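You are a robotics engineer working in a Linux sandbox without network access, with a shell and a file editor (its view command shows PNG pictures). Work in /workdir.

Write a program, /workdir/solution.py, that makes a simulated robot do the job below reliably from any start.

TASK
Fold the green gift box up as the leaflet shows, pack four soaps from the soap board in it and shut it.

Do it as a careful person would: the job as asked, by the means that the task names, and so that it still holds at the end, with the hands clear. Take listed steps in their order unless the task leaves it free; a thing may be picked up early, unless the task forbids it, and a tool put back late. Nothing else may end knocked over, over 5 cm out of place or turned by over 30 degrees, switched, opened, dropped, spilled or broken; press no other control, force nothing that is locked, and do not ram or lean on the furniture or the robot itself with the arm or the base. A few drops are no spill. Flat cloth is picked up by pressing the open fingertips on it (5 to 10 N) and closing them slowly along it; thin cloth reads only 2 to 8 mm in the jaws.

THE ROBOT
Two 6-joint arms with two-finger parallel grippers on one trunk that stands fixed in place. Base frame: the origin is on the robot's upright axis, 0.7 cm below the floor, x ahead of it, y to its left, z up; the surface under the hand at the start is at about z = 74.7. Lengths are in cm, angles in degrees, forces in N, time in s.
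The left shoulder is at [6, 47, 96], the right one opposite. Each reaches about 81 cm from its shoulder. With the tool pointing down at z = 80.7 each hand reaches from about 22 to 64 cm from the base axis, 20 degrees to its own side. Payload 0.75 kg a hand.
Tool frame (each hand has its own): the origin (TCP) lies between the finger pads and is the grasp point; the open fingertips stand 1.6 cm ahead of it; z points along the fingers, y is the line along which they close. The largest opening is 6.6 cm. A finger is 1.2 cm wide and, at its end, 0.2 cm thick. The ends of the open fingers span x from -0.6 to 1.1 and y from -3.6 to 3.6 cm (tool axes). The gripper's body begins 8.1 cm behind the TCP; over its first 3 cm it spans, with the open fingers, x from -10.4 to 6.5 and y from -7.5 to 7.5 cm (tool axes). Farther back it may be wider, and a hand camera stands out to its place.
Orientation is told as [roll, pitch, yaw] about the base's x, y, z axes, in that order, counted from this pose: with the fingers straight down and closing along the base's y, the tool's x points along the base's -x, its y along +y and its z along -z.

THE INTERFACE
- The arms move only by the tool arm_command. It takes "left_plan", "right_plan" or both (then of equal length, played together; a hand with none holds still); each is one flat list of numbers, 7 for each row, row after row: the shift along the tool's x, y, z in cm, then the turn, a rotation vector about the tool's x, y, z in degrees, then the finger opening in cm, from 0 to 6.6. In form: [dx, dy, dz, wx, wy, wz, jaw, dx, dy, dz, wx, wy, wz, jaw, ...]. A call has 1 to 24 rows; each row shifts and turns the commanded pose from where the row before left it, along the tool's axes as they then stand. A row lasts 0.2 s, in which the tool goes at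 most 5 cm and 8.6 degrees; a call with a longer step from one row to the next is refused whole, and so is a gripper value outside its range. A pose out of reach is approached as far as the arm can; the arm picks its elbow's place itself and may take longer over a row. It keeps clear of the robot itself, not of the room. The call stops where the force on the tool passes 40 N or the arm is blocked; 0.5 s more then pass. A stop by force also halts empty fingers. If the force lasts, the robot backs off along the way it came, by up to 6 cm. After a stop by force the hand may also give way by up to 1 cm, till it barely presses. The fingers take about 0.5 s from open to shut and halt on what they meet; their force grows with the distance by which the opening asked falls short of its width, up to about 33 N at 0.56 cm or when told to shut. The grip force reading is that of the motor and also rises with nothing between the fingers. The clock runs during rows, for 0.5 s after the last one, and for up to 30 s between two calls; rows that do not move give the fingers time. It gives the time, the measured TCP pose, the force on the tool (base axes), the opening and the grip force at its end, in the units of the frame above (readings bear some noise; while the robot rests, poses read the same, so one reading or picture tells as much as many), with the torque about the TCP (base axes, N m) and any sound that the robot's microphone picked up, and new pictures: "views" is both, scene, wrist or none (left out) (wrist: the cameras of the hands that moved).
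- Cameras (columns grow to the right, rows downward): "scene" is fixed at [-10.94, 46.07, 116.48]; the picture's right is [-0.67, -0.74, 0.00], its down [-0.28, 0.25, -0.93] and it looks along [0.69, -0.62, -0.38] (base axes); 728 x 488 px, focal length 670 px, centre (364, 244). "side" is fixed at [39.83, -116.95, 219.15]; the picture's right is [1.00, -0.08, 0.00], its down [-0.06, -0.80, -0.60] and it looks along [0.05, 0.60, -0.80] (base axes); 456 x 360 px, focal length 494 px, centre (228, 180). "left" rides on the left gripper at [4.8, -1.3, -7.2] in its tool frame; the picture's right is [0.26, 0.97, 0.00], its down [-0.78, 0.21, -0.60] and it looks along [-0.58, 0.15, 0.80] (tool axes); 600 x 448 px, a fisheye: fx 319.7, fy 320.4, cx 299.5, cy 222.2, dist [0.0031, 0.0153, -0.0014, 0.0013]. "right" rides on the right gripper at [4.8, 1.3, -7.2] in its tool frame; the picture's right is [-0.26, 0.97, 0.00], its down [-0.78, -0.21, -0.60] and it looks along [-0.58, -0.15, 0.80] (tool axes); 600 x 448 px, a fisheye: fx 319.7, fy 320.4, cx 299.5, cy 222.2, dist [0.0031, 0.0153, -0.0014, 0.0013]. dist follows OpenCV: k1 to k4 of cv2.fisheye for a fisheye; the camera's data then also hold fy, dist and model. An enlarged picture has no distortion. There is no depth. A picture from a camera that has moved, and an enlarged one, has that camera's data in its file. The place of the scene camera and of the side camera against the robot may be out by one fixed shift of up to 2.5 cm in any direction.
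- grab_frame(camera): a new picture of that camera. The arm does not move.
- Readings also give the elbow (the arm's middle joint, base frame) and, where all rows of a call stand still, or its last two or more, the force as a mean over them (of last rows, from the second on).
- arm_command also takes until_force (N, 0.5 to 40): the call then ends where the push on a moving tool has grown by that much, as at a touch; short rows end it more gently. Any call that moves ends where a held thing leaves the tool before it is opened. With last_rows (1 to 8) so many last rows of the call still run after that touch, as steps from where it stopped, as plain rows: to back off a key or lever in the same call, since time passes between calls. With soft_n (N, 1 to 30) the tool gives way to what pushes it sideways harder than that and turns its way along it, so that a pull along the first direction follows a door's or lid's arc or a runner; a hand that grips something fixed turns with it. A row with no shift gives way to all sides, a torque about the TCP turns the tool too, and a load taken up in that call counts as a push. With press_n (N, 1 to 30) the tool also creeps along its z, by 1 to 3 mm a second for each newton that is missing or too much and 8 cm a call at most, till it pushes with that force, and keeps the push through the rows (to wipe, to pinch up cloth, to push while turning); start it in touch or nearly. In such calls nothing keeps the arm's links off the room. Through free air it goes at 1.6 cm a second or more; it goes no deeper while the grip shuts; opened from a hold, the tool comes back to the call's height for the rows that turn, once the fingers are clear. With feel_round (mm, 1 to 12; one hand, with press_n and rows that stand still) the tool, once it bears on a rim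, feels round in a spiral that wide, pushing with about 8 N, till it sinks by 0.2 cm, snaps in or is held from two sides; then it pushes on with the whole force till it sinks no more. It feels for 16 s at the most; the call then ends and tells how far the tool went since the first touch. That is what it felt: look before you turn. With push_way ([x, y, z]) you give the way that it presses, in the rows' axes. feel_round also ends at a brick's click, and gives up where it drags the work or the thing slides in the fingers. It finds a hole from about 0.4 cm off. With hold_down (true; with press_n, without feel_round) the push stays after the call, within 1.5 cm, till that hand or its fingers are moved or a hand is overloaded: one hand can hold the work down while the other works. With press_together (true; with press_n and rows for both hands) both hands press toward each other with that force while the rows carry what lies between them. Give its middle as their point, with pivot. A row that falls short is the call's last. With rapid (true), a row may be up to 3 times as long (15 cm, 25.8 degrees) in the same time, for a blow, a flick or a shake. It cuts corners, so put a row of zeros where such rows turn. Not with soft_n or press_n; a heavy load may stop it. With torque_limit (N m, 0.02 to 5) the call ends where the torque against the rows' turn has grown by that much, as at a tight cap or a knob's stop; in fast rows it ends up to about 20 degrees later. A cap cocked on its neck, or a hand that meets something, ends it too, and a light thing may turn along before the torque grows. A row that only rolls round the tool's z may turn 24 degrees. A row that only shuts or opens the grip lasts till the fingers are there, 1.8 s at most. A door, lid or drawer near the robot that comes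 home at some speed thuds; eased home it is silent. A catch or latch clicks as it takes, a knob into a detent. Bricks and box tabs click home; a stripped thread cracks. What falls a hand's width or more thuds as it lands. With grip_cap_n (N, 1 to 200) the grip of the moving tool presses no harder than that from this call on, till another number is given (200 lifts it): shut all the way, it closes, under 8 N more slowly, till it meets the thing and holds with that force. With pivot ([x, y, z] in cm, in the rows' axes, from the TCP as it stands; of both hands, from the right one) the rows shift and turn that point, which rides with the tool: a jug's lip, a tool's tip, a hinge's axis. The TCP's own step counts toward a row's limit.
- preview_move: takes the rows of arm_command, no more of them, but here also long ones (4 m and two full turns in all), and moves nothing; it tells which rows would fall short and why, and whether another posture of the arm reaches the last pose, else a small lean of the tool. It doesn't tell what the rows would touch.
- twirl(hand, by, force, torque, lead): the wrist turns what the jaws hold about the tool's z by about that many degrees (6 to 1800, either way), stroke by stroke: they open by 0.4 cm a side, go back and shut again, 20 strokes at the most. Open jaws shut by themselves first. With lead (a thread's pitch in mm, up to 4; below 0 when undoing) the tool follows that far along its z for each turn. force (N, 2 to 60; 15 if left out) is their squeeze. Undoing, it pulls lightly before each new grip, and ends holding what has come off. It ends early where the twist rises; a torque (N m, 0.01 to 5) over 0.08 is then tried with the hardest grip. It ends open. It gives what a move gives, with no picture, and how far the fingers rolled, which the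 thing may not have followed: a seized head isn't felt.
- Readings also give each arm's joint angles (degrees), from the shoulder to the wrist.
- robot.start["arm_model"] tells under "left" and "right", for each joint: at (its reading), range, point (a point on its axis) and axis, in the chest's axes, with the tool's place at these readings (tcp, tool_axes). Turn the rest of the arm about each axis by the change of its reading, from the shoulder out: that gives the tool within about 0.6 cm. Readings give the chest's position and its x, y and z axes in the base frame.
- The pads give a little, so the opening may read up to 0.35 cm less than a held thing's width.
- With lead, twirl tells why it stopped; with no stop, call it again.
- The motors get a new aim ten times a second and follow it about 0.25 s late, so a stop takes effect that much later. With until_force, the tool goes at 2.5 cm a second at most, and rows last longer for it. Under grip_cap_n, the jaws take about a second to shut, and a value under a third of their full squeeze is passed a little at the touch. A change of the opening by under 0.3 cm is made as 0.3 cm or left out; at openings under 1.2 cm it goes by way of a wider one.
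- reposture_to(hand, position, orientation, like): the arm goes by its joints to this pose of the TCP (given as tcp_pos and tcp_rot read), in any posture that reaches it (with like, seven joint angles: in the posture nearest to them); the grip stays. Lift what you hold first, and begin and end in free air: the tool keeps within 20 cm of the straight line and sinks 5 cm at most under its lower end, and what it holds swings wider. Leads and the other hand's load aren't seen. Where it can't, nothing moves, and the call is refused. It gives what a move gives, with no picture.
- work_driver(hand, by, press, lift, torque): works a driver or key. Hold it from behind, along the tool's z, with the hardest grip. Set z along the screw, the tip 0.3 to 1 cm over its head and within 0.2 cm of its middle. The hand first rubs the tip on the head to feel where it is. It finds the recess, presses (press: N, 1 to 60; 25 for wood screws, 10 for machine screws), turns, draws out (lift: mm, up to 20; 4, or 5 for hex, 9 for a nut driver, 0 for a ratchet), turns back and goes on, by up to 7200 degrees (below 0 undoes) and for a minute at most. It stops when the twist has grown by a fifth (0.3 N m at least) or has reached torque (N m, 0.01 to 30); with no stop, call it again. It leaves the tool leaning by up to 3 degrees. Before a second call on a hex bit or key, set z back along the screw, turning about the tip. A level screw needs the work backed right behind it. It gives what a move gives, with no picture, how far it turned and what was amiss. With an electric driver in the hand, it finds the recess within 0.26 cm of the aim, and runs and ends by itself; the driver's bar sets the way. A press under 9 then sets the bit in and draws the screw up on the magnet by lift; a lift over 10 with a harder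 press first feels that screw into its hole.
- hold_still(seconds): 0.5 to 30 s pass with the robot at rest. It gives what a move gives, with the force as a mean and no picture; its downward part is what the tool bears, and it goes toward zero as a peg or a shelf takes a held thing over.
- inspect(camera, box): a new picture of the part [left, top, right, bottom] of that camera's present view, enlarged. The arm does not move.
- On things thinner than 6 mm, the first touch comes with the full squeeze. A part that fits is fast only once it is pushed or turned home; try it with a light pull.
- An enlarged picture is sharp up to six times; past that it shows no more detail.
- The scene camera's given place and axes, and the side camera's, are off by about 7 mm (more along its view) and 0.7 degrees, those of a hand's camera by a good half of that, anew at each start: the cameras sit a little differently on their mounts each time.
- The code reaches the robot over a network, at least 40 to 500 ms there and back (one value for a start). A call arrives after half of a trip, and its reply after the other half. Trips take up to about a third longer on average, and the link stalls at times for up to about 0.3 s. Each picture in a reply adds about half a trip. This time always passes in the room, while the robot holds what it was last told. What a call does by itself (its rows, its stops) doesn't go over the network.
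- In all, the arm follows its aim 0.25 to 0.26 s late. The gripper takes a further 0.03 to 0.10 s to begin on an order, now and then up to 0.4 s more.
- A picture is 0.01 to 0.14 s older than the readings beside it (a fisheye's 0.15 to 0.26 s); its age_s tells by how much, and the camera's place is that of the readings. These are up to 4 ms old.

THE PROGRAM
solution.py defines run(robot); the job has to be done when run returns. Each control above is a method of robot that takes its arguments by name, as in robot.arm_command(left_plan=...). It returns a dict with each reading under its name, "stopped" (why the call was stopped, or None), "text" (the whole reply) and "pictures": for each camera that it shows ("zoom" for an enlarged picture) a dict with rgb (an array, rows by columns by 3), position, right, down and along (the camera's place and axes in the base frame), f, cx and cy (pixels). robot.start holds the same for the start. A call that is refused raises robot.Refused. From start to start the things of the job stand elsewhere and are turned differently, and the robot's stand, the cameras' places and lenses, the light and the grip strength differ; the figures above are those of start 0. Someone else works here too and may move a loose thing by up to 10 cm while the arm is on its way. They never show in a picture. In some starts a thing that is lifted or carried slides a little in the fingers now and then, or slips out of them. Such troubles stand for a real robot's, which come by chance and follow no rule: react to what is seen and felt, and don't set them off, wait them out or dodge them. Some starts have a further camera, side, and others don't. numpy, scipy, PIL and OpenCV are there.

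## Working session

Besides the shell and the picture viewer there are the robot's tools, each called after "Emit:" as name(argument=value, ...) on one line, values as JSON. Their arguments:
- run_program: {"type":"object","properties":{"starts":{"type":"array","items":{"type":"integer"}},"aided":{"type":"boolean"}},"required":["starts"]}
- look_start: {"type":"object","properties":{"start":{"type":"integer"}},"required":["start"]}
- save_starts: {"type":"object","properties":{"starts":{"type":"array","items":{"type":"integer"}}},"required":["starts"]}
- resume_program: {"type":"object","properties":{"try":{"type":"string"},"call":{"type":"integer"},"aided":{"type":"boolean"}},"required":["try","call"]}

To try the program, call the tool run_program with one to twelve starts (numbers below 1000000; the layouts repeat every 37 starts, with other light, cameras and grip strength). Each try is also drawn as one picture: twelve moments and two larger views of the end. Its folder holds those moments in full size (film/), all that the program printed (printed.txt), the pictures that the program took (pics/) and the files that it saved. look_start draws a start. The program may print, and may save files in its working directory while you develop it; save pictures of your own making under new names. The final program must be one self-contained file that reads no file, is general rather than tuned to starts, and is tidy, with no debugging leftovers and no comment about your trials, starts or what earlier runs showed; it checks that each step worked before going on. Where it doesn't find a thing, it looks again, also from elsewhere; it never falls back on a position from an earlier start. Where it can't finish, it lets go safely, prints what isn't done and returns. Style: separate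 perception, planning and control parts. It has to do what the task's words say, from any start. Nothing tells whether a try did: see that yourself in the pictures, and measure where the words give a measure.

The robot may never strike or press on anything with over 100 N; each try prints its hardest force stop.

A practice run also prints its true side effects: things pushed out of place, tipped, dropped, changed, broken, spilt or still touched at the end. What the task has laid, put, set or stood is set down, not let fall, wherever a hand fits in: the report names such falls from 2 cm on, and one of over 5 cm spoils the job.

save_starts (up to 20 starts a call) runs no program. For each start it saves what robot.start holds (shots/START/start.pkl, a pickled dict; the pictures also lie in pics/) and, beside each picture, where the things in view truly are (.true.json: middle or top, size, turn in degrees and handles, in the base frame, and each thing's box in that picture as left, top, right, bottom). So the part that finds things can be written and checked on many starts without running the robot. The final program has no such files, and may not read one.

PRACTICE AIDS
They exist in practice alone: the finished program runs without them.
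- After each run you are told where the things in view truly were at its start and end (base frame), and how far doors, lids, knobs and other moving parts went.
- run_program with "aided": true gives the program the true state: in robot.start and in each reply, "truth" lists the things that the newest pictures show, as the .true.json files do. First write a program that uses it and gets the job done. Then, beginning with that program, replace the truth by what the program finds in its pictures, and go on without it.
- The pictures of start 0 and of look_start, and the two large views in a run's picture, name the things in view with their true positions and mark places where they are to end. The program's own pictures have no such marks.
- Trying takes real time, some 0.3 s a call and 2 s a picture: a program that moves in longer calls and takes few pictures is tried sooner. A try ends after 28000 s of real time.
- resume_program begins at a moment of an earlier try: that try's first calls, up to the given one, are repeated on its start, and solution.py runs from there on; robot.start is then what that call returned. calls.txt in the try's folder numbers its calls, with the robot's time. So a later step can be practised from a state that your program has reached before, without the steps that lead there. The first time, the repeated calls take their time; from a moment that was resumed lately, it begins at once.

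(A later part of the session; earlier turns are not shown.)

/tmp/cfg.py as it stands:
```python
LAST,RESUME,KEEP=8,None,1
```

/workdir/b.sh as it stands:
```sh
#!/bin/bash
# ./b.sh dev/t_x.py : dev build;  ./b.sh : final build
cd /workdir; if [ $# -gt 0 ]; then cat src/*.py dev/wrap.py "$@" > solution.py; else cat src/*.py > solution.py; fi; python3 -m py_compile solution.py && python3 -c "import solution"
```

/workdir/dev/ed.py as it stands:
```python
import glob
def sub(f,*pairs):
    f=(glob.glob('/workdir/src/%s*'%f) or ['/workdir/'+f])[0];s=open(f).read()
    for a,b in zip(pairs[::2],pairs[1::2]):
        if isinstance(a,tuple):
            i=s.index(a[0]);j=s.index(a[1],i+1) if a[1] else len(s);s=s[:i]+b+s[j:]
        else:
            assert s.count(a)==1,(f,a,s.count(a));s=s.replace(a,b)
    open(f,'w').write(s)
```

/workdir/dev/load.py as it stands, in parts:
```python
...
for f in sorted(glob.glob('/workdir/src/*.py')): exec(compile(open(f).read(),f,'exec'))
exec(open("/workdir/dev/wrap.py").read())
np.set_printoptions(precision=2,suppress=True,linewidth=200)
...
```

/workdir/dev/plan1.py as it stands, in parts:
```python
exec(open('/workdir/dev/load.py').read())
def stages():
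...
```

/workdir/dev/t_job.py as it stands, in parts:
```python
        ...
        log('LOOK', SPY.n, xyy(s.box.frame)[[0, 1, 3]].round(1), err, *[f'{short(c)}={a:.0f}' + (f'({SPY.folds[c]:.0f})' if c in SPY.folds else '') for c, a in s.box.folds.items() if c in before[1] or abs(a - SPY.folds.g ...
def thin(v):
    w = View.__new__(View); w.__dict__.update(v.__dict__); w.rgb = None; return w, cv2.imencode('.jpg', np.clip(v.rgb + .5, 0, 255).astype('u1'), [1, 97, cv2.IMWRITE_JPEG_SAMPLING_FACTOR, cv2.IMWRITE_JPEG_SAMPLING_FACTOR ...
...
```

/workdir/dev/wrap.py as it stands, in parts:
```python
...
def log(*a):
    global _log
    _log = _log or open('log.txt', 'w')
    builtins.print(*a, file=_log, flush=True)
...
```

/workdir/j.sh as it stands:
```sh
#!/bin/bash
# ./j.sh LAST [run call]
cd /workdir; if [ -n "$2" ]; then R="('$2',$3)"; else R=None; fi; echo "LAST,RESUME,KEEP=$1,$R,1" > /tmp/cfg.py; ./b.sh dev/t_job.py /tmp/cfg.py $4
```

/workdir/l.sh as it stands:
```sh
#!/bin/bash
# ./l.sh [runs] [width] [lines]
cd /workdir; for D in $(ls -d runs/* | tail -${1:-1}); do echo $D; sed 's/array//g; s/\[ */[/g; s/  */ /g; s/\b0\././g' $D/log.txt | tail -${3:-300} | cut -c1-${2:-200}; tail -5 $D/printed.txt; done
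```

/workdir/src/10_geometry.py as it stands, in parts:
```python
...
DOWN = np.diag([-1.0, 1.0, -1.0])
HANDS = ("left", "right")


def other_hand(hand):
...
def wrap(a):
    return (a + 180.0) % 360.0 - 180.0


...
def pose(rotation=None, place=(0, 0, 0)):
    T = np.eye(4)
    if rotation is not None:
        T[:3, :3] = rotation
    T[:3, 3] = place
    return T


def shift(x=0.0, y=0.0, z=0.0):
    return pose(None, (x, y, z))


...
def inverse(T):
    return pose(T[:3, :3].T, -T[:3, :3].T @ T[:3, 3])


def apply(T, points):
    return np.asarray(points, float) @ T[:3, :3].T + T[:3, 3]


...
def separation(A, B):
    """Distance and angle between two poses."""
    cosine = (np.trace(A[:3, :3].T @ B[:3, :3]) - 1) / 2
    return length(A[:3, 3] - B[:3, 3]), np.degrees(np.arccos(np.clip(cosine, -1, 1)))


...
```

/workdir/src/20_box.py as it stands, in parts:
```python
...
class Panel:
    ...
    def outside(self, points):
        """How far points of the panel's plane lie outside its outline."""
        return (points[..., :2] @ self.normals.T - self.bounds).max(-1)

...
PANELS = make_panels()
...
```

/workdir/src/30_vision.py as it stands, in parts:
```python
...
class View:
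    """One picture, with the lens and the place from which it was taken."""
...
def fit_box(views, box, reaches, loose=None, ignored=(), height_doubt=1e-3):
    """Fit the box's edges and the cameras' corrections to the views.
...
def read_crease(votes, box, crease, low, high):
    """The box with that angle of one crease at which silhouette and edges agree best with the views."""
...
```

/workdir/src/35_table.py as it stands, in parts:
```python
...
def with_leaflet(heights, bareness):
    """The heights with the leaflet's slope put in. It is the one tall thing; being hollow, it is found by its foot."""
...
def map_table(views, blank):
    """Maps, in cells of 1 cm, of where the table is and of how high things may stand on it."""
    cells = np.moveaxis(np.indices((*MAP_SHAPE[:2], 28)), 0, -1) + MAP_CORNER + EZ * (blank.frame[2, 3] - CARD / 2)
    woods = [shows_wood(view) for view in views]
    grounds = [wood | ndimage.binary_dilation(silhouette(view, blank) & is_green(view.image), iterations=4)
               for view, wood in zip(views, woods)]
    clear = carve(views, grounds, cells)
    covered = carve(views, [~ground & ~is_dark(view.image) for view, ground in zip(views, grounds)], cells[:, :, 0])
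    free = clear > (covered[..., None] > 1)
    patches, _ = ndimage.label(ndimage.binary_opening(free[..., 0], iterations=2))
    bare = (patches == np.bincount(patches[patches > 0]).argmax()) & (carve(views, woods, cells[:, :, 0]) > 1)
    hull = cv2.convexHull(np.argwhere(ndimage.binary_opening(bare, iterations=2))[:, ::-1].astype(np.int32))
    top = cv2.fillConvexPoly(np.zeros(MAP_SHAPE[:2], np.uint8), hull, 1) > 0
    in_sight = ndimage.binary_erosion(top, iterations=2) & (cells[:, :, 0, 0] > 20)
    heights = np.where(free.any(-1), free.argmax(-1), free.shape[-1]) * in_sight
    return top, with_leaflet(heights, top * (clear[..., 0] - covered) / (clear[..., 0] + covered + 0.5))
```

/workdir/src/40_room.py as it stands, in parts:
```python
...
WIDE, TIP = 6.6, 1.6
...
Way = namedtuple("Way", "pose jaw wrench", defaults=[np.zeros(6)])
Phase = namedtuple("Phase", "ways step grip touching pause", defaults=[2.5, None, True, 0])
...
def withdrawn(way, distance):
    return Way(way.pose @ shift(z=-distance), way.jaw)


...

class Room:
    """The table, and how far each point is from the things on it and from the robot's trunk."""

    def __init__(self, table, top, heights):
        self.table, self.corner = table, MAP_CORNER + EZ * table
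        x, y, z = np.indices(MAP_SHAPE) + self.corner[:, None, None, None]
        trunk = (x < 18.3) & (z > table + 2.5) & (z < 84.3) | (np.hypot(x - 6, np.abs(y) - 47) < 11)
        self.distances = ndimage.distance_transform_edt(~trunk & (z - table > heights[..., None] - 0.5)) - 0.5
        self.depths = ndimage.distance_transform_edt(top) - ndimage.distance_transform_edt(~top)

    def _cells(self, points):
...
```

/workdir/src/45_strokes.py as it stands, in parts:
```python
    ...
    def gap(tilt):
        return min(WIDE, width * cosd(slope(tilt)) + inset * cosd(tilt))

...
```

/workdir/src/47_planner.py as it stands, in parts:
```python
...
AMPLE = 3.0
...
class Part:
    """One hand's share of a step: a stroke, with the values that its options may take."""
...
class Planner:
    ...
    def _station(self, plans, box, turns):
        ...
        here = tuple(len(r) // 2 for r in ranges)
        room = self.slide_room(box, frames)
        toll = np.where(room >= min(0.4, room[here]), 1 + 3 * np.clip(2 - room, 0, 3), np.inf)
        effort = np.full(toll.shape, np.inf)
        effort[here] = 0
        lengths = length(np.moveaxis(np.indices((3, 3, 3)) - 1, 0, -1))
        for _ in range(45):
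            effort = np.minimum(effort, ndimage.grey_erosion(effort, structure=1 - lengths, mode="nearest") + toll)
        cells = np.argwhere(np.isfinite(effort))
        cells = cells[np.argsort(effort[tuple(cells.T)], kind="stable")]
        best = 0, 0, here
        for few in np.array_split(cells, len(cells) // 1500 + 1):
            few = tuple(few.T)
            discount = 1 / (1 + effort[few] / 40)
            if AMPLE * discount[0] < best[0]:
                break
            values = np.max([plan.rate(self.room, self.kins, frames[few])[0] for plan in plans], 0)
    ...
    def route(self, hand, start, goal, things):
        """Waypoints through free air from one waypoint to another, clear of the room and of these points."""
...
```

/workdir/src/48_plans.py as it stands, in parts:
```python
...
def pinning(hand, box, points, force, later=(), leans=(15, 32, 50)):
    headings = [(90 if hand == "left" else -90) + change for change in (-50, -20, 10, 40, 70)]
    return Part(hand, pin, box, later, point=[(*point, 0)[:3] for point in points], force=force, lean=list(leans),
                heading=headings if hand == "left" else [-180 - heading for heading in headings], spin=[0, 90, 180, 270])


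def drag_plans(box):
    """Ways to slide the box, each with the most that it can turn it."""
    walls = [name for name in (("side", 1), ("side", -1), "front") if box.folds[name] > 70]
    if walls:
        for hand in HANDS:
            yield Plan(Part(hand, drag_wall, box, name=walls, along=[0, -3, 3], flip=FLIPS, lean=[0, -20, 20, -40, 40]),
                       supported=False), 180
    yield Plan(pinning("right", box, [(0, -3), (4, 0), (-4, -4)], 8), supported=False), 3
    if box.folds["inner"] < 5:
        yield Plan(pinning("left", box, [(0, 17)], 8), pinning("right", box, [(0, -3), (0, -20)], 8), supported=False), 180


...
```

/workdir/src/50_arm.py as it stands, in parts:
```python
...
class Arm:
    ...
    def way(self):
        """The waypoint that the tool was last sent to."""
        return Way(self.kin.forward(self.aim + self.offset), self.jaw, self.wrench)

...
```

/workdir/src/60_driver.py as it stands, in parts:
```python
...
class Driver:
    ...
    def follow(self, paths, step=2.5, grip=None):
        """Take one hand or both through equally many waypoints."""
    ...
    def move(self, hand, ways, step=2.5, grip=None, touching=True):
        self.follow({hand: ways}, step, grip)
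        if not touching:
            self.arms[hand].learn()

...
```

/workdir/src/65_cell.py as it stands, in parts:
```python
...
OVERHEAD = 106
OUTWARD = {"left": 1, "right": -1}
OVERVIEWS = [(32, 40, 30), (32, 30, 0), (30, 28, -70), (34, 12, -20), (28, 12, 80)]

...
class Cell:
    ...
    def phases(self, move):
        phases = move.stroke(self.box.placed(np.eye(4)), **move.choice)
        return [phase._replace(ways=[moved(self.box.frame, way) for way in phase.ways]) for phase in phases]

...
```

Emit:
run_program(starts=[12], aided=true)

```text
start 12: the program ran to its end; ended at 189 s after 82 calls; force stops 0; side effects: none; picture: runs/065_start12/film.png
truly, at the start (base frame, cm): green gift box middle [42.4, -22.9, 74.9], turned -178.0 degrees; soap middle [56.6, 24.9, 76.6], turned 139.0 degrees; green gift box inside top [42.4, -23.1, 75.1], turned -178.0 degrees; soap middle [52.0, 18.8, 76.6], turned 134.0 degrees; soap middle [46.2, 13.8, 76.6], turned 138.0 degrees; soap middle [41.7, 7.7, 76.6], turned 135.0 degrees; green gift box right front ear middle [29.7, -12.5, 74.9], turned to -0.0 degrees (shut 90.0, open 0.0); green gift box front wall middle [42.1, -12.0, 74.9], turned to -0.0 degrees (shut 90.0, open 0.0); green gift box right side middle [30.0, -23.2, 74.9], turned to 0.0 degrees (shut 90.0, open 0.0); green gift box wall top middle [42.0, -8.9, 74.9], turned to -0.0 degrees (shut 90.0, open 0.0); green gift box inner wall middle [41.9, -5.8, 74.9], turned to -0.0 degrees (shut 90.0, open 0.0); green gift box right back ear middle [30.3, -34.0, 74.9], turned to 0.0 degrees (shut 90.0, open 0.0); green gift box left front ear middle [54.5, -11.8, 74.9], turned to -0.0 degrees (shut 90.0, open 0.0); green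 gift box back wall middle [42.7, -33.8, 74.9], turned to -0.0 degrees (shut 90.0, open 0.0); green gift box left side middle [54.8, -22.6, 74.9], turned to 0.0 degrees (shut 90.0, open 0.0); green gift box left back ear middle [55.1, -33.3, 74.9], turned to 0.0 degrees (shut 90.0, open 0.0)
truly, at the end (base frame, cm): green gift box middle [42.4, -22.9, 74.9], turned -178.0 degrees; soap middle [56.6, 24.9, 76.6], turned 139.0 degrees; green gift box inside top [42.4, -23.1, 75.1], turned -178.0 degrees; soap middle [52.0, 18.8, 76.6], turned 134.0 degrees; soap middle [46.2, 13.8, 76.6], turned 138.0 degrees; soap middle [41.7, 7.7, 76.6], turned 135.0 degrees; green gift box right lid wing middle [31.7, -44.9, 74.9], turned to 0.0 degrees (shut 90.0, open 0.0); green gift box right back ear middle [30.3, -34.0, 74.9], turned to 0.0 degrees (shut 90.0, open 0.0); green gift box lid middle [43.0, -44.2, 74.9], turned to 0.0 degrees (shut 90.0, open 0.0); green gift box lid flap middle [43.2, -54.1, 74.9], turned to 0.0 degrees (shut 90.0, open 0.0); green gift box back wall middle [42.7, -33.8, 74.9], turned to -0.0 degrees (shut 90.0, open 0.0); green gift box right side middle [30.0, -23.2, 74.9], turned to 0.0 degrees (shut 90.0, open 0.0); green gift box left lid wing middle [54.3, -44.2, 74.9], turned to 0.0 degrees (shut 90.0, open 0.0); green gift box left back ear middle [55.1, -33.3, 74.9], turned to 0.0 degrees (shut 90.0, open 0.0)
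truly, parts that move: green gift box right front ear turns from 90 (shut) to 0 (open) degrees: -0 at the start, -0 to -0 on the way, -0 at the end; green gift box front wall turns from 90 (shut) to 0 (open) degrees: -0 at the start, -0 to -0 on the way, -0 at the end; green gift box right side turns from 90 (shut) to 0 (open) degrees: 0 at the start, 0 to 0 on the way, 0 at the end; green gift box wall top turns from 90 (shut) to 0 (open) degrees: -0 at the start, -0 to -0 on the way, -0 at the end; green gift box inner wall turns from 90 (shut) to 0 (open) degrees: -0 at the start, -0 to -0 on the way, -0 at the end; green gift box right back ear turns from 90 (shut) to 0 (open) degrees: 0 at the start, 0 to 0 on the way, 0 at the end; green gift box left front ear turns from 90 (shut) to 0 (open) degrees: -0 at the start, -0 to -0 on the way, -0 at the end; green gift box back wall turns from 90 (shut) to 0 (open) degrees: -0 at the start, -0 to -0 on the way, -0 at the end
```

```bash
cd /workdir && ./l.sh 1 170 1000 | grep -v '^ [0-9]'; cat /tmp/plan.txt
```

```text
runs/065_start12
STEP 0 0 find the blank [] real 0
STEP 1 77 raise the sides [('side', 1), 172, 78, 70] real 153
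PREPARE 77
BEGIN 77 right lift {'name': ('side', 1), 'top': 172, 'flip': 1, 'lean': 0, 'along': 0}
FAILED 81 EP: dump(([thin(v) for v in VIEWS], before, s.box, SPY.frame, dict(SPY.folds)), 'look%04d.pkl' % SPY.n)
 ~~~~^^^^^^^^^^^^^^^^^^^^^^^^^^^^^^^^^^^^^^^^^^^^^^^^^^^^^^^^^^^^^^^^^^^^^^^^^^^^^^^^^^^^^^^^^^^^^^^
 File "solution.py", line 1899, in dump
 with open(f, 'wb') as h: _P(h).dump(o)
 ~~~~~~~~~~^^^
 File "solution.py", line 1901, in <lambda>
 View.__getstate__ = lambda s: {**s.__dict__, 'rgb': s.rgb.astype(np.float16)}
 ^^^^^^^^^^^^
AttributeError: 'NoneType' object has no attribute 'astype'

0 start [ 52. -22.  15.]
   side1>17 2.9 rpin[ 37 -18  15] 3s
   side-1>17 3.0 rpin[ 46 -16  15] 3s
   ear1,1 1.9 rall[ 41 -26  15] 5s
   front 1.5 rall[ 40 -22   5] 18s
   wing-1>18 3.0 rall[ 50 -22   5] 0s
   wing-1>95 2.2 rall[ 46 -16   5] 0s
   raise 2.3 lall[38 -6  5] 2s
12 start [ 43. -23.   2.]
   ear1,1 2.1 rall[ 37 -23   2] 5s
   wing-1>18 3.0 rall[ 44 -19   2] 0s
   raise 2.3 rall[34 -9  2] 2s
15 start [ 56. -19.  72.]
   side1>17 -0.5 rpin[ 55 -21  72] NOLEG[ 53. -25.  74.  87.] 8s
   side1>37 -0.2 NOLEG[ 53. -25.  74.  87.] 4s
   side1>82 1.2 rpin[ 55 -27  72] 3s
   side-1>17 2.1 rpin[ 56 -21  72] 3s
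   side-1>82 1.4 rpin[ 52 -23  72] 3s
   ear1,1 0.2 rall[ 49 -15  72] best0.2 12s
   ear1,-1 2.0 rall[ 49 -17  -3] 8s
   ear-1,-1 1.4 lall[ 47 -15  -3] 5s
   inner 3.0 rall[ 52 -23  32] 3s
   front 0.9 rall[ 53 -13  32] 9s
   flap>17 3.0 rall[41 -9 32] 0s
   wing1>18 2.6 lall[46 -9 -8] 1s
   wing-1>18 3.0 lall[ 55  -1 -48] 1s
   back 0.9 lall[52 -3  2] 3s
17 start [ 31. -28. -19.]
   side-1>17 3.0 rall[ 42 -32 -19] 3s
   ear1,1 1.9 rall[ 39 -24 -19] 5s
   ear-1,1 1.8 rall[ 39 -22   1] 6s
   wing1>18 2.6 rall[ 36 -14   1] 0s
   wing-1>18 2.6 rall[ 42 -18   1] 0s
   raise 2.6 rall[33 -6  1] 2s
25 start [ 31. -30.  -3.]
   side-1>17 3.0 rpin[ 43 -28  -3] 3s
```

```bash
cd /workdir && pkill -f plan1.py; python3 - <<'E'
import sys;sys.path.insert(0,'/workdir/dev')
from ed import sub
sub('dev/wrap.py',("View.__getstate__","NAMES ="),'''View.__getstate__ = lambda s: {**s.__dict__, 'rgb': cv2.imencode('.jpg', np.clip(s.rgb + .5, 0, 255).astype('u1'), [1, 98, cv2.IMWRITE_JPEG_SAMPLING_FACTOR, cv2.IMWRITE_JPEG_SAMPLING_FACTOR_444])[1]}
View.__setstate__ = lambda s, d: s.__dict__.update(d, rgb=(d['rgb'] if d['rgb'].ndim == 3 else cv2.imdecode(d['rgb'], 1)).astype(np.float32))
''')
sub('dev/t_job.py','[thin(v) for v in VIEWS]','VIEWS',('def thin','@hook'),'')
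sub('40','''        self.distances = ndimage.distance_transform_edt(~trunk & (z - table > heights[..., None] - 0.5)) - 0.5
        self.depths = ndimage.distance_transform_edt(top) - ndimage.distance_transform_edt(~top)
''','''        self.distances = depth_within(~trunk & (z - table > heights[..., None] - 0.5))
        self.depths = depth_within(top)
''','''class Room:''','''def depth_within(mask):
    return np.where(mask, ndimage.distance_transform_edt(mask) - 0.5, 0.5 - ndimage.distance_transform_edt(~mask))


class Room:''')
sub('35','''    return top, with_leaflet(heights, top * (clear[..., 0] - covered) / (clear[..., 0] + covered + 0.5))
''','''    heights = with_leaflet(heights, top * (clear[..., 0] - covered) / (clear[..., 0] + covered + 0.5))
    on_blank = apply(inverse(blank.frame), cells[:, :, 0])
    return top, heights * (np.min([panel.outside(on_blank) for panel in PANELS.values()], 0) > 0.8)
''')
sub('47','cells = np.argwhere(np.isfinite(effort))','cells = np.argwhere(np.isfinite(effort) & (room > 0) | (effort == 0))')
sub('48',('    headings = [','\n\ndef drag_plans'),'''    headings = [OUTWARD[hand] * heading for heading in (100, 70, 130, 40, 160)]
    return Part(hand, pin, box, later, point=[(*point, 0)[:3] for point in points], force=force, lean=list(leans),
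                heading=headings, spin=[180, 90, 270, 0])
''')
sub('65','OUTWARD = {"left": 1, "right": -1}\n','')
sub('10','HANDS = ("left", "right")\n','HANDS = ("left", "right")\nOUTWARD = {"left": 1, "right": -1}\n')
E
./j.sh 8 065_start12 77; (OMP_NUM_THREADS=1 timeout 1500 python3 dev/plan1.py 25 26 28 32 33 > /tmp/plan.txt 2>&1 &)
```

```text
(no output)
```

Emit:
resume_program(try="065_start12", call=77, aided=true)

```text
start 12: the program ran to its end; ended at 805 s after 359 calls; force stops 1, the hardest at 40 N; side effects: none; picture: runs/066_start12/film.png
truly, at the start (base frame, cm): green gift box middle [42.4, -22.9, 74.9], turned -178.0 degrees; soap middle [56.6, 24.9, 76.6], turned 139.0 degrees; green gift box inside top [42.4, -23.1, 75.1], turned -178.0 degrees; soap middle [52.0, 18.8, 76.6], turned 134.0 degrees; soap middle [46.2, 13.8, 76.6], turned 138.0 degrees; soap middle [41.7, 7.7, 76.6], turned 135.0 degrees; green gift box right front ear middle [29.7, -12.5, 74.9], turned to -0.0 degrees (shut 90.0, open 0.0); green gift box front wall middle [42.1, -12.0, 74.9], turned to -0.0 degrees (shut 90.0, open 0.0); green gift box right side middle [30.0, -23.2, 74.9], turned to 0.0 degrees (shut 90.0, open 0.0); green gift box wall top middle [42.0, -8.9, 74.9], turned to -0.0 degrees (shut 90.0, open 0.0); green gift box inner wall middle [41.9, -5.8, 74.9], turned to -0.0 degrees (shut 90.0, open 0.0); green gift box right back ear middle [30.3, -34.0, 74.9], turned to 0.0 degrees (shut 90.0, open 0.0); green gift box left front ear middle [54.5, -11.8, 74.9], turned to -0.0 degrees (shut 90.0, open 0.0); green gift box back wall middle [42.7, -33.8, 74.9], turned to -0.0 degrees (shut 90.0, open 0.0); green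 gift box left side middle [54.8, -22.6, 74.9], turned to 0.0 degrees (shut 90.0, open 0.0); green gift box left back ear middle [55.1, -33.3, 74.9], turned to 0.0 degrees (shut 90.0, open 0.0)
truly, at the end (base frame, cm): green gift box middle [37.6, -24.1, 74.9], turned -176.0 degrees; soap middle [56.6, 24.9, 76.6], turned 139.0 degrees; green gift box inside top [37.6, -24.2, 75.1], turned -176.0 degrees; soap middle [52.0, 18.8, 76.6], turned 134.0 degrees; soap middle [46.2, 13.8, 76.6], turned 138.0 degrees; soap middle [41.7, 7.7, 76.6], turned 135.0 degrees; green gift box right back ear middle [30.9, -32.5, 78.2], turned to 87.8 degrees (shut 90.0, open 0.0); green gift box right lid wing middle [28.0, -46.5, 74.9], turned to 0.1 degrees (shut 90.0, open 0.0); green gift box lid middle [39.3, -45.3, 74.9], turned to -0.0 degrees (shut 90.0, open 0.0); green gift box back wall middle [38.5, -35.0, 74.9], turned to 0.0 degrees (shut 90.0, open 0.0); green gift box lid flap middle [40.0, -55.3, 74.9], turned to 0.0 degrees (shut 90.0, open 0.0); green gift box left back ear middle [45.2, -31.5, 77.9], turned to 86.4 degrees (shut 90.0, open 0.0); green gift box right side middle [27.4, -24.9, 77.6], turned to 77.3 degrees (shut 90.0, open 0.0); green gift box left lid wing middle [50.6, -44.8, 74.9], turned to 0.1 degrees (shut 90.0, open 0.0); green gift box right front ear middle [29.6, -16.6, 78.2], turned to 84.4 degrees (shut 90.0, open 0.0); green gift box left side middle [47.5, -23.3, 77.7], turned to 84.3 degrees (shut 90.0, open 0.0)
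truly, parts that move: green gift box right front ear turns from 90 (shut) to 0 (open) degrees: -0 at the start, -2 to 142.8 on the way, 84.4 at the end; green gift box front wall turns from 90 (shut) to 0 (open) degrees: -0 at the start, -1.8 to 0.5 on the way, -0.1 at the end; green gift box right side turns from 90 (shut) to 0 (open) degrees: 0 at the start, 0 to 135.2 on the way, 77.3 at the end; green gift box wall top turns from 90 (shut) to 0 (open) degrees: -0 at the start, -0.2 to 18.6 on the way, 3.9 at the end; green gift box inner wall turns from 90 (shut) to 0 (open) degrees: -0 at the start, -0 to 53.1 on the way, 23.1 at the end; green gift box right back ear turns from 90 (shut) to 0 (open) degrees: 0 at the start, -1.6 to 148.5 on the way, 87.8 at the end; green gift box left front ear turns from 90 (shut) to 0 (open) degrees: -0 at the start, -22.4 to 142.8 on the way, 84.5 at the end; green gift box back wall turns from 90 (shut) to 0 (open) degrees: -0 at the start, -1.5 to 0.3 on the way, 0 at the end
```

```bash
cd /workdir && ./l.sh 1 170 1000 | grep -v '^ [0-9]'; cat /tmp/plan.txt
```

```text
runs/066_start12
STEP 1 77 raise the sides [('side', 1), 172, 78, 70] real 0
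PREPARE 77
BEGIN 77 right lift {'name': ('side', 1), 'top': 172, 'flip': 1, 'lean': 0, 'along': 0}
LOOK 81 [42.6 -23. 1.8] [-. -. .3] 0s
LOOK 90 [42.4 -23. 1.9] [-. . .3] s+=9(8) 0s
PREPARE 90
BEGIN 90 right lift {'name': ('side', 1), 'top': 172, 'flip': -1, 'lean': 0, 'along': 0}
LOOK 95 [42.4 -23. 1.9] [-. . .3] 0s
LOOK 104 [41.6 -23.3 2.6] [-. . .2] s+=20(19) 0s
PREPARE 104
BEGIN 104 right lift {'name': ('side', 1), 'top': 172, 'flip': -1, 'lean': 0, 'along': -3}
LOOK 108 [41.6 -23.3 2.6] [-. . .2] 0s
LOOK 117 [40.9 -23.6 3.4] [-. . .4] s+=31(30) 0s
PREPARE 117
BEGIN 117 right lift {'name': ('side', 1), 'top': 172, 'flip': -1, 'lean': 0, 'along': -3}
LOOK 121 [40.9 -23.6 3.4] [-. . .4] 0s
LOOK 130 [39.8 -23.9 4.3] [-. -. .3] s+=40(40) 0s
PREPARE 130
BEGIN 130 right lift {'name': ('side', 1), 'top': 172, 'flip': -1, 'lean': -12, 'along': 0}
LOOK 134 [39.8 -23.9 4.3] [-. -. .3] 0s
LOOK 144 [38.6 -24.1 4.7] [-. -. .2] s+=73(73) 0s
PREPARE 144
BEGIN 144 right lift {'name': ('side', 1), 'top': 172, 'flip': -1, 'lean': 0, 'along': -3}
LOOK 148 [38.6 -24.1 4.7] [-. -. .2] 0s
LOOK 158 [38. -24.3 5. ] [-. -. .5] s+=86(86) e+-=0(-8) e++=0(-8) 0s
STEP 2 158 raise the sides [('side', -1), 172, 78, 70] real 155
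PREPARE 158
SLIDE [38. -24.3 75.1 5. ] [42.5 -28.3 75.1 5. ]
BEGIN 158 right drag_wall {'name': ('side', 1), 'along': 0, 'flip': 1, 'lean': 0}
LOOK 163 [38. -24.3 5. ] [-. -. .5] e+-=0(-8) e++=0(-8) 0s
LOOK 171 [42.5 -28.2 5. ] [. -. .1] e+-=0(-8) e++=0(-8) 0s
BEGIN 171 right lift {'name': ('side', -1), 'top': 172, 'flip': 1, 'lean': 0, 'along': 0}
LOOK 176 [42.5 -28.2 5. ] [. -. .1] e+-=0(-8) e++=0(-8) 0s
LOOK 185 [42.6 -28.1 4.8] [-. -. .3] s-=12(12) e+-=0(-8) e++=0(-8) 0s
PREPARE 185
BEGIN 185 right lift {'name': ('side', -1), 'top': 172, 'flip': 1, 'lean': 0, 'along': 0}
LOOK 189 [42.6 -28.2 4.8] [-. -. .2] e+-=0(-8) e++=0(-8) 0s
LOOK 198 [43. -28.1 4.6] [-.1 -. .2] s-=24(23) e+-=0(-8) e++=0(-8) 0s
PREPARE 198
BEGIN 198 right lift {'name': ('side', -1), 'top': 172, 'flip': 1, 'lean': 0, 'along': 0}
LOOK 202 [43. -28.1 4.6] [-.1 . .2] e+-=0(-8) e++=0(-8) 0s
LOOK 211 [43.4 -28.1 4.4] [-. . .2] s-=33(32) e+-=0(-8) e++=0(-8) 0s
PREPARE 211
BEGIN 211 right lift {'name': ('side', -1), 'top': 172, 'flip': 1, 'lean': 0, 'along': 0}
LOOK 215 [43.4 -28.1 4.4] [-. . .2] e+-=0(-8) e++=0(-8) 0s
LOOK 224 [43.5 -28.1 4.5] [. . .2] s-=45(45) e+-=0(-8) e++=0(-8) 0s
PREPARE 224
BEGIN 224 right lift {'name': ('side', -1), 'top': 172, 'flip': 1, 'lean': 0, 'along': 0}
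LOOK 228 [43.5 -28.1 4.5] [-. -. .2] e+-=0(-8) e++=0(-8) 0s
234 !! ['stopped in row 2 (right hand): the force on the tool passed its limit at 40 N (the readings are from after the stop); the commanded pose is now the measured one'
RECOVER 234 <run_path>.Upset: the arm was stopped
LOOK 259 [45.7 -27.9 4.7] [-.5 . 1.1] s-=86(77) e+-=0(-8) e++=0(-8) 1s
STEP 3 259 fold the ears in [('ear', 1, 1)] real 329
PREPARE 259
SLIDE [45.7 -27.9 75.1 4.7] [41.2 -25.9 75.1 4.7]
BEGIN 259 right drag_wall {'name': ('side', -1), 'along': 0, 'flip': 1, 'lean': 0}
LOOK 263 [46.1 -27.9 3.8] [-.1 -. .2] s-=85(77) e+-=0(-8) e++=0(-8) 0s
LOOK 271 [41.7 -25.8 4.1] [-.1 -. .3] s-=85(77) e+-=0(-8) e++=0(-8) 0s
BEGIN 271 left pin {'point': (-5, 17, 0), 'force': 12, 'lean': 32, 'heading': 100, 'spin': 90}
LOOK 277 [41.7 -25.8 4.1] [-. -. .3] s-=84(77) e+-=0(-8) e++=0(-8) 0s
BEGIN 279 right swing_ear {'name': ('ear', 1, 1), 'flip': -1, 'lean': 0}
LOOK 283 [41.7 -25.8 4.1] [-. -. .3] s-=81(77) e+-=0(-8) e++=0(-8) 0s
LOOK 295 [41.4 -25.6 3.5] [-. -. .3] e+-=0(-8) e++=85(84) 1s
STEP 4 295 fold the ears in [('ear', -1, 1)] real 414
PREPARE 295
SLIDE [41.4 -25.6 75.1 3.5] [38.4 -23.6 75.1 3.5]
BEGIN 295 right drag_wall {'name': ('side', 1), 'along': 0, 'flip': 1, 'lean': 0}
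LOOK 301 [41.4 -25.6 3.4] [-. -. .2] e+-=-0(-8) 0s
LOOK 309 [38.5 -24.1 4. ] [-. -.1 .2] e+-=-0(-8) 0s
BEGIN 309 left pin {'point': (5, 17, 0), 'force': 12, 'lean': 32, 'heading': 130, 'spin': 270}
LOOK 314 [38.5 -24.1 4. ] [-. -.1 .2] e+-=-0(-8) 0s
BEGIN 316 right swing_ear {'name': ('ear', -1, 1), 'flip': -1, 'lean': -15}
LOOK 320 [38.5 -24.2 3.9] [-. -. .2] e+-=-0(-8) 0s
LOOK 333 [38.3 -24. 3.8] [. -. .3] e-+=82(84) e+-=-0(-8) 1s
STEP 5 333 fold the ears in [('ear', 1, -1)] real 507
PREPARE 333
BEGIN 333 left pin {'point': (-5, 17, 0), 'force': 12, 'lean': 15, 'heading': 100, 'spin': 90}
LOOK 339 [38.3 -24. 3.9] [-. -. .3] e+-=-0(-8) 0s
BEGIN 341 right swing_ear {'name': ('ear', 1, -1), 'flip': 1, 'lean': 0}
LOOK 345 [38.3 -24. 3.9] [-. . .3] e+-=-0(-8) 0s
LOOK 358 [38.2 -23.9 3.8] [. -. .4] e+-=87(86) 1s
STEP 6 358 fold the ears in [('ear', -1, -1)] real 571
PREPARE 358
BEGIN 358 left pin {'point': (5, 17, 0), 'force': 12, 'lean': 32, 'heading': 130, 'spin': 270}
LOOK 364 [38.2 -23.9 3.8] [. . .2] 0s
BEGIN 366 right swing_ear {'name': ('ear', -1, -1), 'flip': 1, 'lean': 0}
LOOK 370 [38.2 -23.9 3.7] [-. -. .2] 0s
LOOK 382 [38.2 -23.8 4.2] [. -. .1] e--=88(88) 1s
STEP 7 382 crease the inner wall ['inner', None, 26, 20] real 629
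PREPARE 382
BEGIN 382 right lift {'name': 'inner', 'top': None, 'flip': 1, 'lean': 0, 'along': 0}
LOOK 387 [38.2 -23.8 4.2] [. -. .2] 0s
LOOK 396 [38.1 -23.8 4.3] [-. . .2] in=5(2) 0s
PREPARE 396
BEGIN 396 right lift {'name': 'inner', 'top': None, 'flip': 1, 'lean': 0, 'along': 0}
LOOK 400 [38.1 -23.8 4.2] [-. -. .2] 0s
LOOK 409 [38. -23.9 4.4] [-. -.1 .2] in=15(12) 0s
PREPARE 409
BEGIN 409 right lift {'name': 'inner', 'top': None, 'flip': 1, 'lean': 0, 'along': 0}
LOOK 413 [38. -23.9 4.4] [. -. .2] in=15(12) 0s
LOOK 422 [37.9 -24.1 4.5] [-. . .3] in=21(17) 0s
PREPARE 422
BEGIN 422 right lift {'name': 'inner', 'top': None, 'flip': 1, 'lean': 12, 'along': 0}
LOOK 426 [37.9 -24.1 4.4] [-. -. .3] 0s
LOOK 435 [37.9 -24.2 4.6] [. -. .1] to=-0(4) in=27(23) 0s
END 435 real 712
25 start [ 31. -30.  -3.]
   side-1>17 -2.5 best0.0 1s
   side-1>37 -2.5 best0.0 1s
   side-1>82 -1.8 best0.0 1s
   ear1,1 0.8 best0.8 3s
   ear-1,1 -0.0 best0.0 3s
   ear1,-1 0.8 best0.8 3s
   ear-1,-1 -0.5 best0.0 3s
   front -0.1 best0.0 2s
   wing1>18 2.6 rall[ 29 -44  -3] 0s
   wing-1>18 1.9 rall[ 34 -72  17] 1s
   wing-1>39 1.6 rall[ 32 -74  22] 1s
   wing-1>88 1.1 rall[ 32 -72  22] 1s
   wing-1>95 2.2 rall[ 31 -58   7] rall[ 32 -56  12] 2s
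   raise -0.1 best0.0 2s
   back -6.9 best0.0 1s
26 start [ 34. -27. -27.]
   side-1>17 2.2 rall[ 38 -39 -27] 2s
   ear1,1 1.3 rall[ 35 -27  -2] 7s
   ear-1,1 0.8 rall[ 38 -25  -2] best0.8 8s
   ear-1,-1 1.9 rall[ 35 -23  13] 7s
   inner 3.0 rall[ 34 -27  13] 2s
   front 0.9 rall[ 37 -25   8] 4s
   wing1>18 3.0 rall[ 37 -45   8] 0s
   raise 1.8 rall[35 -9  8] 2s
28 start [ 33. -17.  -8.]
   side-1>17 3.0 rall[ 41 -17 -33] 3s
   ear1,1 2.3 lall[ 36 -19 -18] 6s
   ear-1,1 1.5 lall[ 35 -15 -18] 5s
   ear-1,-1 1.0 lall[ 38 -15 -18] 6s
   inner 1.3 lall[ 36 -17 -18] lall[ 36 -19 -18] 4s
   wing1>18 3.0 lall[ 38  -7 -18] 0s
   wing-1>18 2.0 lall[ 47  -7 -18] 0s
   back 1.9 lall[ 41  -7 -18] 1s
32 start [ 32. -36.  -2.]
   side-1>17 3.0 rall[ 43 -30  -2] 3s
   ear1,1 1.7 rall[ 32 -26  -2] 5s
   ear-1,1 0.6 rall[ 38 -26   3] best0.6 10s
   ear-1,-1 2.3 rall[ 34 -24  28] 7s
   front 1.1 rall[ 35 -24   3] 5s
   wing-1>18 3.0 rall[ 44 -34   3] 0s
   raise 1.8 rall[ 34 -20  33] rall[ 31 -12  68] 6s
   back 1.1 rall[ 32 -16  13] lall[ 31 -12   3] 3s
33 start [ 40. -17. -20.]
   ear1,1 1.7 lall[ 37 -19 -20] 5s
   ear-1,1 2.5 lall[ 39 -11 -20] 5s
   ear-1,-1 1.6 lall[ 43  -9 -20] 5s
   inner 3.0 rall[ 42 -33 -20] 2s
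   front 1.6 rall[ 39 -11   5] 12s
```

```bash
cd /workdir && cat > d.sh <<'E'
#!/bin/bash
# ./d.sh run from to : detail lines
cd /workdir; sed 's/array//g; s/\[ */[/g; s/  */ /g; s/\b0\././g; s/ \]/]/g' runs/$1*/log.txt | awk -v a=$2 -v b=$3 '{n=($1+0>0)?$1+0:(($2+0>0)?$2+0:n)} n>=a && n<=b' | cut -c1-${4:-170}
E
chmod +x d.sh; ./d.sh 066 81 144 | grep '^ '; ./d.sh 066 229 236; grep -A22 '^def ratchet' old/s.py; grep -h ratchet runs/042*/log.txt | grep -v PICK | sed 's/\[ */[/g; s/  */ /g; s/\b0\././g' | cut -c1-110 | head -16
```

```text
 82 r at [12.3 . .9] e [-.1 . .] F [2 0 3] gap 6.6 /6.6 .0 
 83 r at [12.3 -. .1] e [-. -. .1] F [9 3 23] gap 6.6 /6.6 .2 
 84 r at [12.1 . .1] e [-. . .1] F [9 3 24] gap 6.04 /5.2 8.6 
 85 r at [11.2 -.1 1.6] e [-.3 -.1 -.1] F [2 3 22] gap 5.03 /4.9 .1 s+=8
 86 r at [12.3 -.1 1.] e [-.1 -.1 .4] F [-7 -4 1] gap 6.43 /6.6 .1 B=[42.2 -22.9 1.6]
 87 r at [12.4 -.1 7.2] e [-.2 -.1 -1.2] F [0 2 -3] gap 6.43 /6.6 .0 
 91 r at [12.3 -.1 8.1] e [. -.1 .] F [-8 -4 1] gap 6.43 /6.6 .0 
 92 r at [12.4 -. 8.] e [. -. .] F [-11 -4 1] gap 6.43 /6.6 .1 
 96 r at [12.4 . 1.1] e [.1 . .2] F [3 1 3] gap 6.43 /6.6 .0 
 97 r at [12.3 -.1 .1] e [-.1 -.1 .1] F [-3 -1 12] gap 6.45 /6.6 .9 
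 98 r at [12.1 -.1 .1] e [.1 -.1 .1] F [10 4 16] gap 5.97 /5.2 4.3 s+=9 B=[42.3 -22.9 1.5]
 99 r at [11. -. 1.9] e [-.1 -.1 -.2] F [4 0 8] gap 4.65 /4.7 .0 s+=19 B=[41.8 -23. 1.9]
 100 r at [12.2 -.1 1.] e [-.2 -.1 .4] F [-4 -2 0] gap 6.56 /6.6 .1 B=[41.4 -23.2 2.4]
 101 r at [12.4 -. 7.3] e [-.2 -. -1.1] F [-1 0 -4] gap 6.56 /6.6 .1 
 105 r at [12.3 3. 8.1] e [. . .1] F [-12 -5 0] gap 6.56 /6.6 .0 
 109 r at [12.2 3.2 1.1] e [-.1 .2 .2] F [2 1 3] gap 6.56 /6.6 .0 
 110 r at [12.1 3. .1] e [-.1 . .] F [1 0 12] gap 6.54 /6.6 .0 
 111 r at [11.8 3. .1] e [-.1 .1 .] F [7 4 17] gap 5.82 /5.0 6.1 B=[41.5 -23.2 2.4]
 112 r at [11. 3. 2.1] e [.1 -. .1] F [4 2 9] gap 5.02 /4.4 2.6 s+=66 B=[41.3 -23.2 2.4]
 113 r at [12.2 2.9 1.1] e [-.1 -.1 .5] F [-6 -2 0] gap 6.58 /6.6 .1 s+=30 B=[40.7 -23.5 2.9]
 114 r at [12.3 2.8 7.3] e [-.2 -.2 -1.1] F [0 -1 -4] gap 6.58 /6.6 .0 
 118 r at [12.4 3. 8.2] e [. . .2] F [-5 -3 1] gap 6.58 /6.6 .0 
 122 r at [12.1 3.1 1.6] e [.2 .1 .7] F [7 3 0] gap 6.58 /6.6 .1 
 123 r at [11.8 3. .1] e [-.1 -. .] F [7 3 16] gap 6.6 /6.6 .4 
 124 r at [11.3 3. .1] e [-.1 -. .1] F [5 3 17] gap 5.58 /5.0 4.8 s+=32 B=[40.7 -23.5 3.]
 125 r at [10.2 3. 1.7] e [-. -.1 -.1] F [7 1 12] gap 4.06 /3.8 2.8 s+=82 B=[40.1 -23.6 3.5]
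 126 r at [11.7 2.9 1.2] e [-.1 -. .5] F [-7 -4 0] gap 6.59 /6.6 .0 s+=40 B=[39.6 -23.8 4.]
 127 r at [11.9 2.9 7.5] e [-.2 -.1 -.9] F [0 0 -3] gap 6.59 /6.6 .1 
 131 r at [11.8 . 8.5] e [-. . .2] F [-1 -2 1] gap 6.59 /6.6 .1 
 135 r at [11.4 .1 1.3] e [. .1 .1] F [2 1 2] gap 6.59 /6.6 .0 
 136 r at [11.2 -. .3] e [-.2 -. .] F [2 0 12] gap 6.6 /6.6 .0 
 137 r at [9.5 -. 1.8] e [-. -. .1] F [3 0 12] gap 3.94 /4.1 .8 s+=98 B=[39.7 -23.8 4.]
 138 r at [8.4 -.1 .6] e [.1 -.1 .1] F [5 0 8] gap .68 /.8 .1 s+=125 B=[38.7 -23.9 4.2]
 140 r at [11.2 -.1 1.2] e [-.1 -.1 .4] F [-5 -3 0] gap 6.6 /6.6 .1 s+=73 B=[38.4 -24. 4.5]
 141 r at [11.5 -.1 7.8] e [-.1 -.1 -.7] F [0 0 -5] gap 6.6 /6.6 .0 
 229 r at [-11. -.1 1.2] e [. -.1 .1] F [-4 -2 2] gap 6.6 /6.6 .2 
 230 r at [-11. -.2 .2] e [. -.2 .] F [4 1 17] gap 6.6 /6.6 .1 
 231 r at [-8.9 -.2 .9] e [-.1 -.2 -.2] F [-4 -2 11] gap 1.96 /2.9 .1 s-=120 B=[43.2 -28.1 4.5]
 232 r at [-8.5 -.1 .5] e [-.5 -.1 .] F [-7 -1 17] gap .82 /.9 5.0 s-=135 e--=-2 e-+=-2 B=[43.3 -28. 4.3]
234 !! ['stopped in row 2 (right hand): the force on the tool passed its limit at 40 N (the readings are from after the stop); the commanded pose is now the measured one'
 234 r at [-8.7 -.1 .7] e [. . .] F [-2 -2 9] gap 1.58 /6.6 .0 s-=123 e--=-1 e-+=-1 B=[43.5 -28. 4.5]
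RECOVER 234 <run_path>.Upset: the arm was stopped
 235 r at [-8.8 . 1.6] e [-.1 .1 .6] F [5 3 7] gap 3.94 /4.1 .0 s-=97 B=[44.2 -27.8 3.9]
 236 r at [-3.7 -.1 7.7] e [. -.1 -.2] F [-10 -2 2] gap 4.06 /4.1 .0 s-=77 B=[46. -27.8 3.5]
```

```bash
cd /workdir && python3 - <<'E'
import sys;sys.path.insert(0,'/workdir/dev')
from ed import sub
sub('45','(-2.4, 32, 22, 9) if angle < 5 else (-1, 44, 12, 5)','(-2.4, 44, 22, 13) if angle < 5 else (-1, 44, 16 if angle < 25 else 12, 9)',
('    return phases + [Phase([way(end, gap(end) + 0.4','\n\n\ndef swing_ear'),'''    else:
        phases += [Phase([way(end, gap(end) + 0.4, push=5)], 0.2)]
    free = way(end, height=0.4)
    return phases + [Phase([Way(*phases[-1].ways[-1][:2]), free], 0.25),
                     Phase([withdrawn(free, 5), way(5, height=8)], touching=False)]''')
sub('60','self.follow({hand: ways}, step, grip)','self.follow({hand: ways if touching else ways + ways[-1:] * 2}, step, grip)',
'''arm.gap + 2.5) if arm.gap > 0.1 else 0.8)''','''arm.gap + 4) if arm.gap > 0.1 else 1.5)''',
'''self.move(hand, [loose._replace(jaw=min(WIDE, arm.gap))] + [loose] * 3)''','''self.move(hand, [Way(arm.pose, min(WIDE, arm.gap)), loose, loose], 0.2)''',
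'loose = Way(shift(z=0.3) @ arm.pose,','loose = Way(shift(z=0.5 + 2 * abs(arm.pose[2, 1])) @ arm.pose,')
sub('65','ways + ways[-1:] * 2, 4','ways, 4','self.route(hand, goal) + [goal] * 2','self.route(hand, goal)')
sub('47','AMPLE = 3.0','AMPLE = 1.8','values = np.tile(np.minimum(self.limits, AMPLE), (len(frames), 1))','values = np.tile(self.limits, (len(frames), 1))',
'self.limits.append(AMPLE if card','self.limits.append(9.0 if card','return values * self.merits','return np.minimum(values, np.minimum(1.2 + 0.2 * values, AMPLE)) * self.merits',
'if straight[0] > 1.2:','if straight[0] > 1.05:')
sub('30',('        guess, _ = fit_box(views, guess, (30','        if support >= 25'),'''        for _ in range(3):
            before = guess.frame
            guess, _ = fit_box(views, guess, (30, 18, 10, 6), ignored=changed)
            for crease in list(changed) * min(2, len(changed)):
                guess = read_crease(votes, guess, crease, *changed[crease])
            guess, support = fit_box(views, guess, (8, 5, 3, 3), loose)
            if separation(before, guess.frame)[0] < 0.3:
                break
''')
E
./j.sh 9 066_start12 435
```

```text
(no output)
```

Emit:
resume_program(try="066_start12", call=435, aided=true)

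```text
start 12: the program ran to its end; ended at 888 s after 48 calls; force stops 1, the hardest at 40 N; side effects: none; picture: runs/067_start12/film.png
truly, at the start (base frame, cm): green gift box middle [42.4, -22.9, 74.9], turned -178.0 degrees; soap middle [56.6, 24.9, 76.6], turned 139.0 degrees; green gift box inside top [42.4, -23.1, 75.1], turned -178.0 degrees; soap middle [52.0, 18.8, 76.6], turned 134.0 degrees; soap middle [46.2, 13.8, 76.6], turned 138.0 degrees; soap middle [41.7, 7.7, 76.6], turned 135.0 degrees; green gift box right front ear middle [29.7, -12.5, 74.9], turned to -0.0 degrees (shut 90.0, open 0.0); green gift box front wall middle [42.1, -12.0, 74.9], turned to -0.0 degrees (shut 90.0, open 0.0); green gift box right side middle [30.0, -23.2, 74.9], turned to 0.0 degrees (shut 90.0, open 0.0); green gift box wall top middle [42.0, -8.9, 74.9], turned to -0.0 degrees (shut 90.0, open 0.0); green gift box inner wall middle [41.9, -5.8, 74.9], turned to -0.0 degrees (shut 90.0, open 0.0); green gift box right back ear middle [30.3, -34.0, 74.9], turned to 0.0 degrees (shut 90.0, open 0.0); green gift box left front ear middle [54.5, -11.8, 74.9], turned to -0.0 degrees (shut 90.0, open 0.0); green gift box back wall middle [42.7, -33.8, 74.9], turned to -0.0 degrees (shut 90.0, open 0.0); green gift box left side middle [54.8, -22.6, 74.9], turned to 0.0 degrees (shut 90.0, open 0.0); green gift box left back ear middle [55.1, -33.3, 74.9], turned to 0.0 degrees (shut 90.0, open 0.0)
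truly, at the end (base frame, cm): green gift box middle [39.1, -24.4, 74.9], turned -172.0 degrees; soap middle [56.6, 24.9, 76.6], turned 139.0 degrees; green gift box inside top [39.2, -24.6, 75.1], turned -172.0 degrees; soap middle [52.0, 18.8, 76.6], turned 134.0 degrees; soap middle [46.2, 13.8, 76.6], turned 138.0 degrees; soap middle [41.7, 7.7, 76.6], turned 135.0 degrees; green gift box right back ear middle [32.9, -33.3, 78.2], turned to 87.2 degrees (shut 90.0, open 0.0); green gift box right lid wing middle [30.9, -47.4, 74.9], turned to 0.2 degrees (shut 90.0, open 0.0); green gift box lid middle [42.1, -45.5, 74.9], turned to -0.0 degrees (shut 90.0, open 0.0); green gift box right side middle [29.0, -25.8, 77.6], turned to 77.4 degrees (shut 90.0, open 0.0); green gift box back wall middle [40.7, -35.2, 74.9], turned to 0.0 degrees (shut 90.0, open 0.0); green gift box lid flap middle [43.5, -55.4, 74.9], turned to 0.0 degrees (shut 90.0, open 0.0); green gift box left back ear middle [47.1, -31.4, 77.8], turned to 85.8 degrees (shut 90.0, open 0.0); green gift box left lid wing middle [53.4, -44.3, 74.9], turned to 0.8 degrees (shut 90.0, open 0.0); green gift box right front ear middle [30.7, -17.4, 78.2], turned to 84.5 degrees (shut 90.0, open 0.0); green gift box inner wall middle [37.9, -15.4, 81.0], turned to 72.5 degrees (shut 90.0, open 0.0)
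truly, parts that move: green gift box right front ear turns from 90 (shut) to 0 (open) degrees: -0 at the start, -2 to 142.8 on the way, 84.5 at the end; green gift box front wall turns from 90 (shut) to 0 (open) degrees: -0 at the start, -1.8 to 90.5 on the way, 52.1 at the end; green gift box right side turns from 90 (shut) to 0 (open) degrees: 0 at the start, 0 to 135.2 on the way, 77.4 at the end; green gift box wall top turns from 90 (shut) to 0 (open) degrees: -0 at the start, -0.2 to 59.1 on the way, 32.4 at the end; green gift box inner wall turns from 90 (shut) to 0 (open) degrees: -0 at the start, -0 to 123.1 on the way, 72.5 at the end; green gift box right back ear turns from 90 (shut) to 0 (open) degrees: 0 at the start, -1.6 to 148.5 on the way, 87.2 at the end; green gift box left front ear turns from 90 (shut) to 0 (open) degrees: -0 at the start, -22.4 to 142.8 on the way, 84.9 at the end; green gift box back wall turns from 90 (shut) to 0 (open) degrees: -0 at the start, -1.5 to 0.6 on the way, 0 at the end
```

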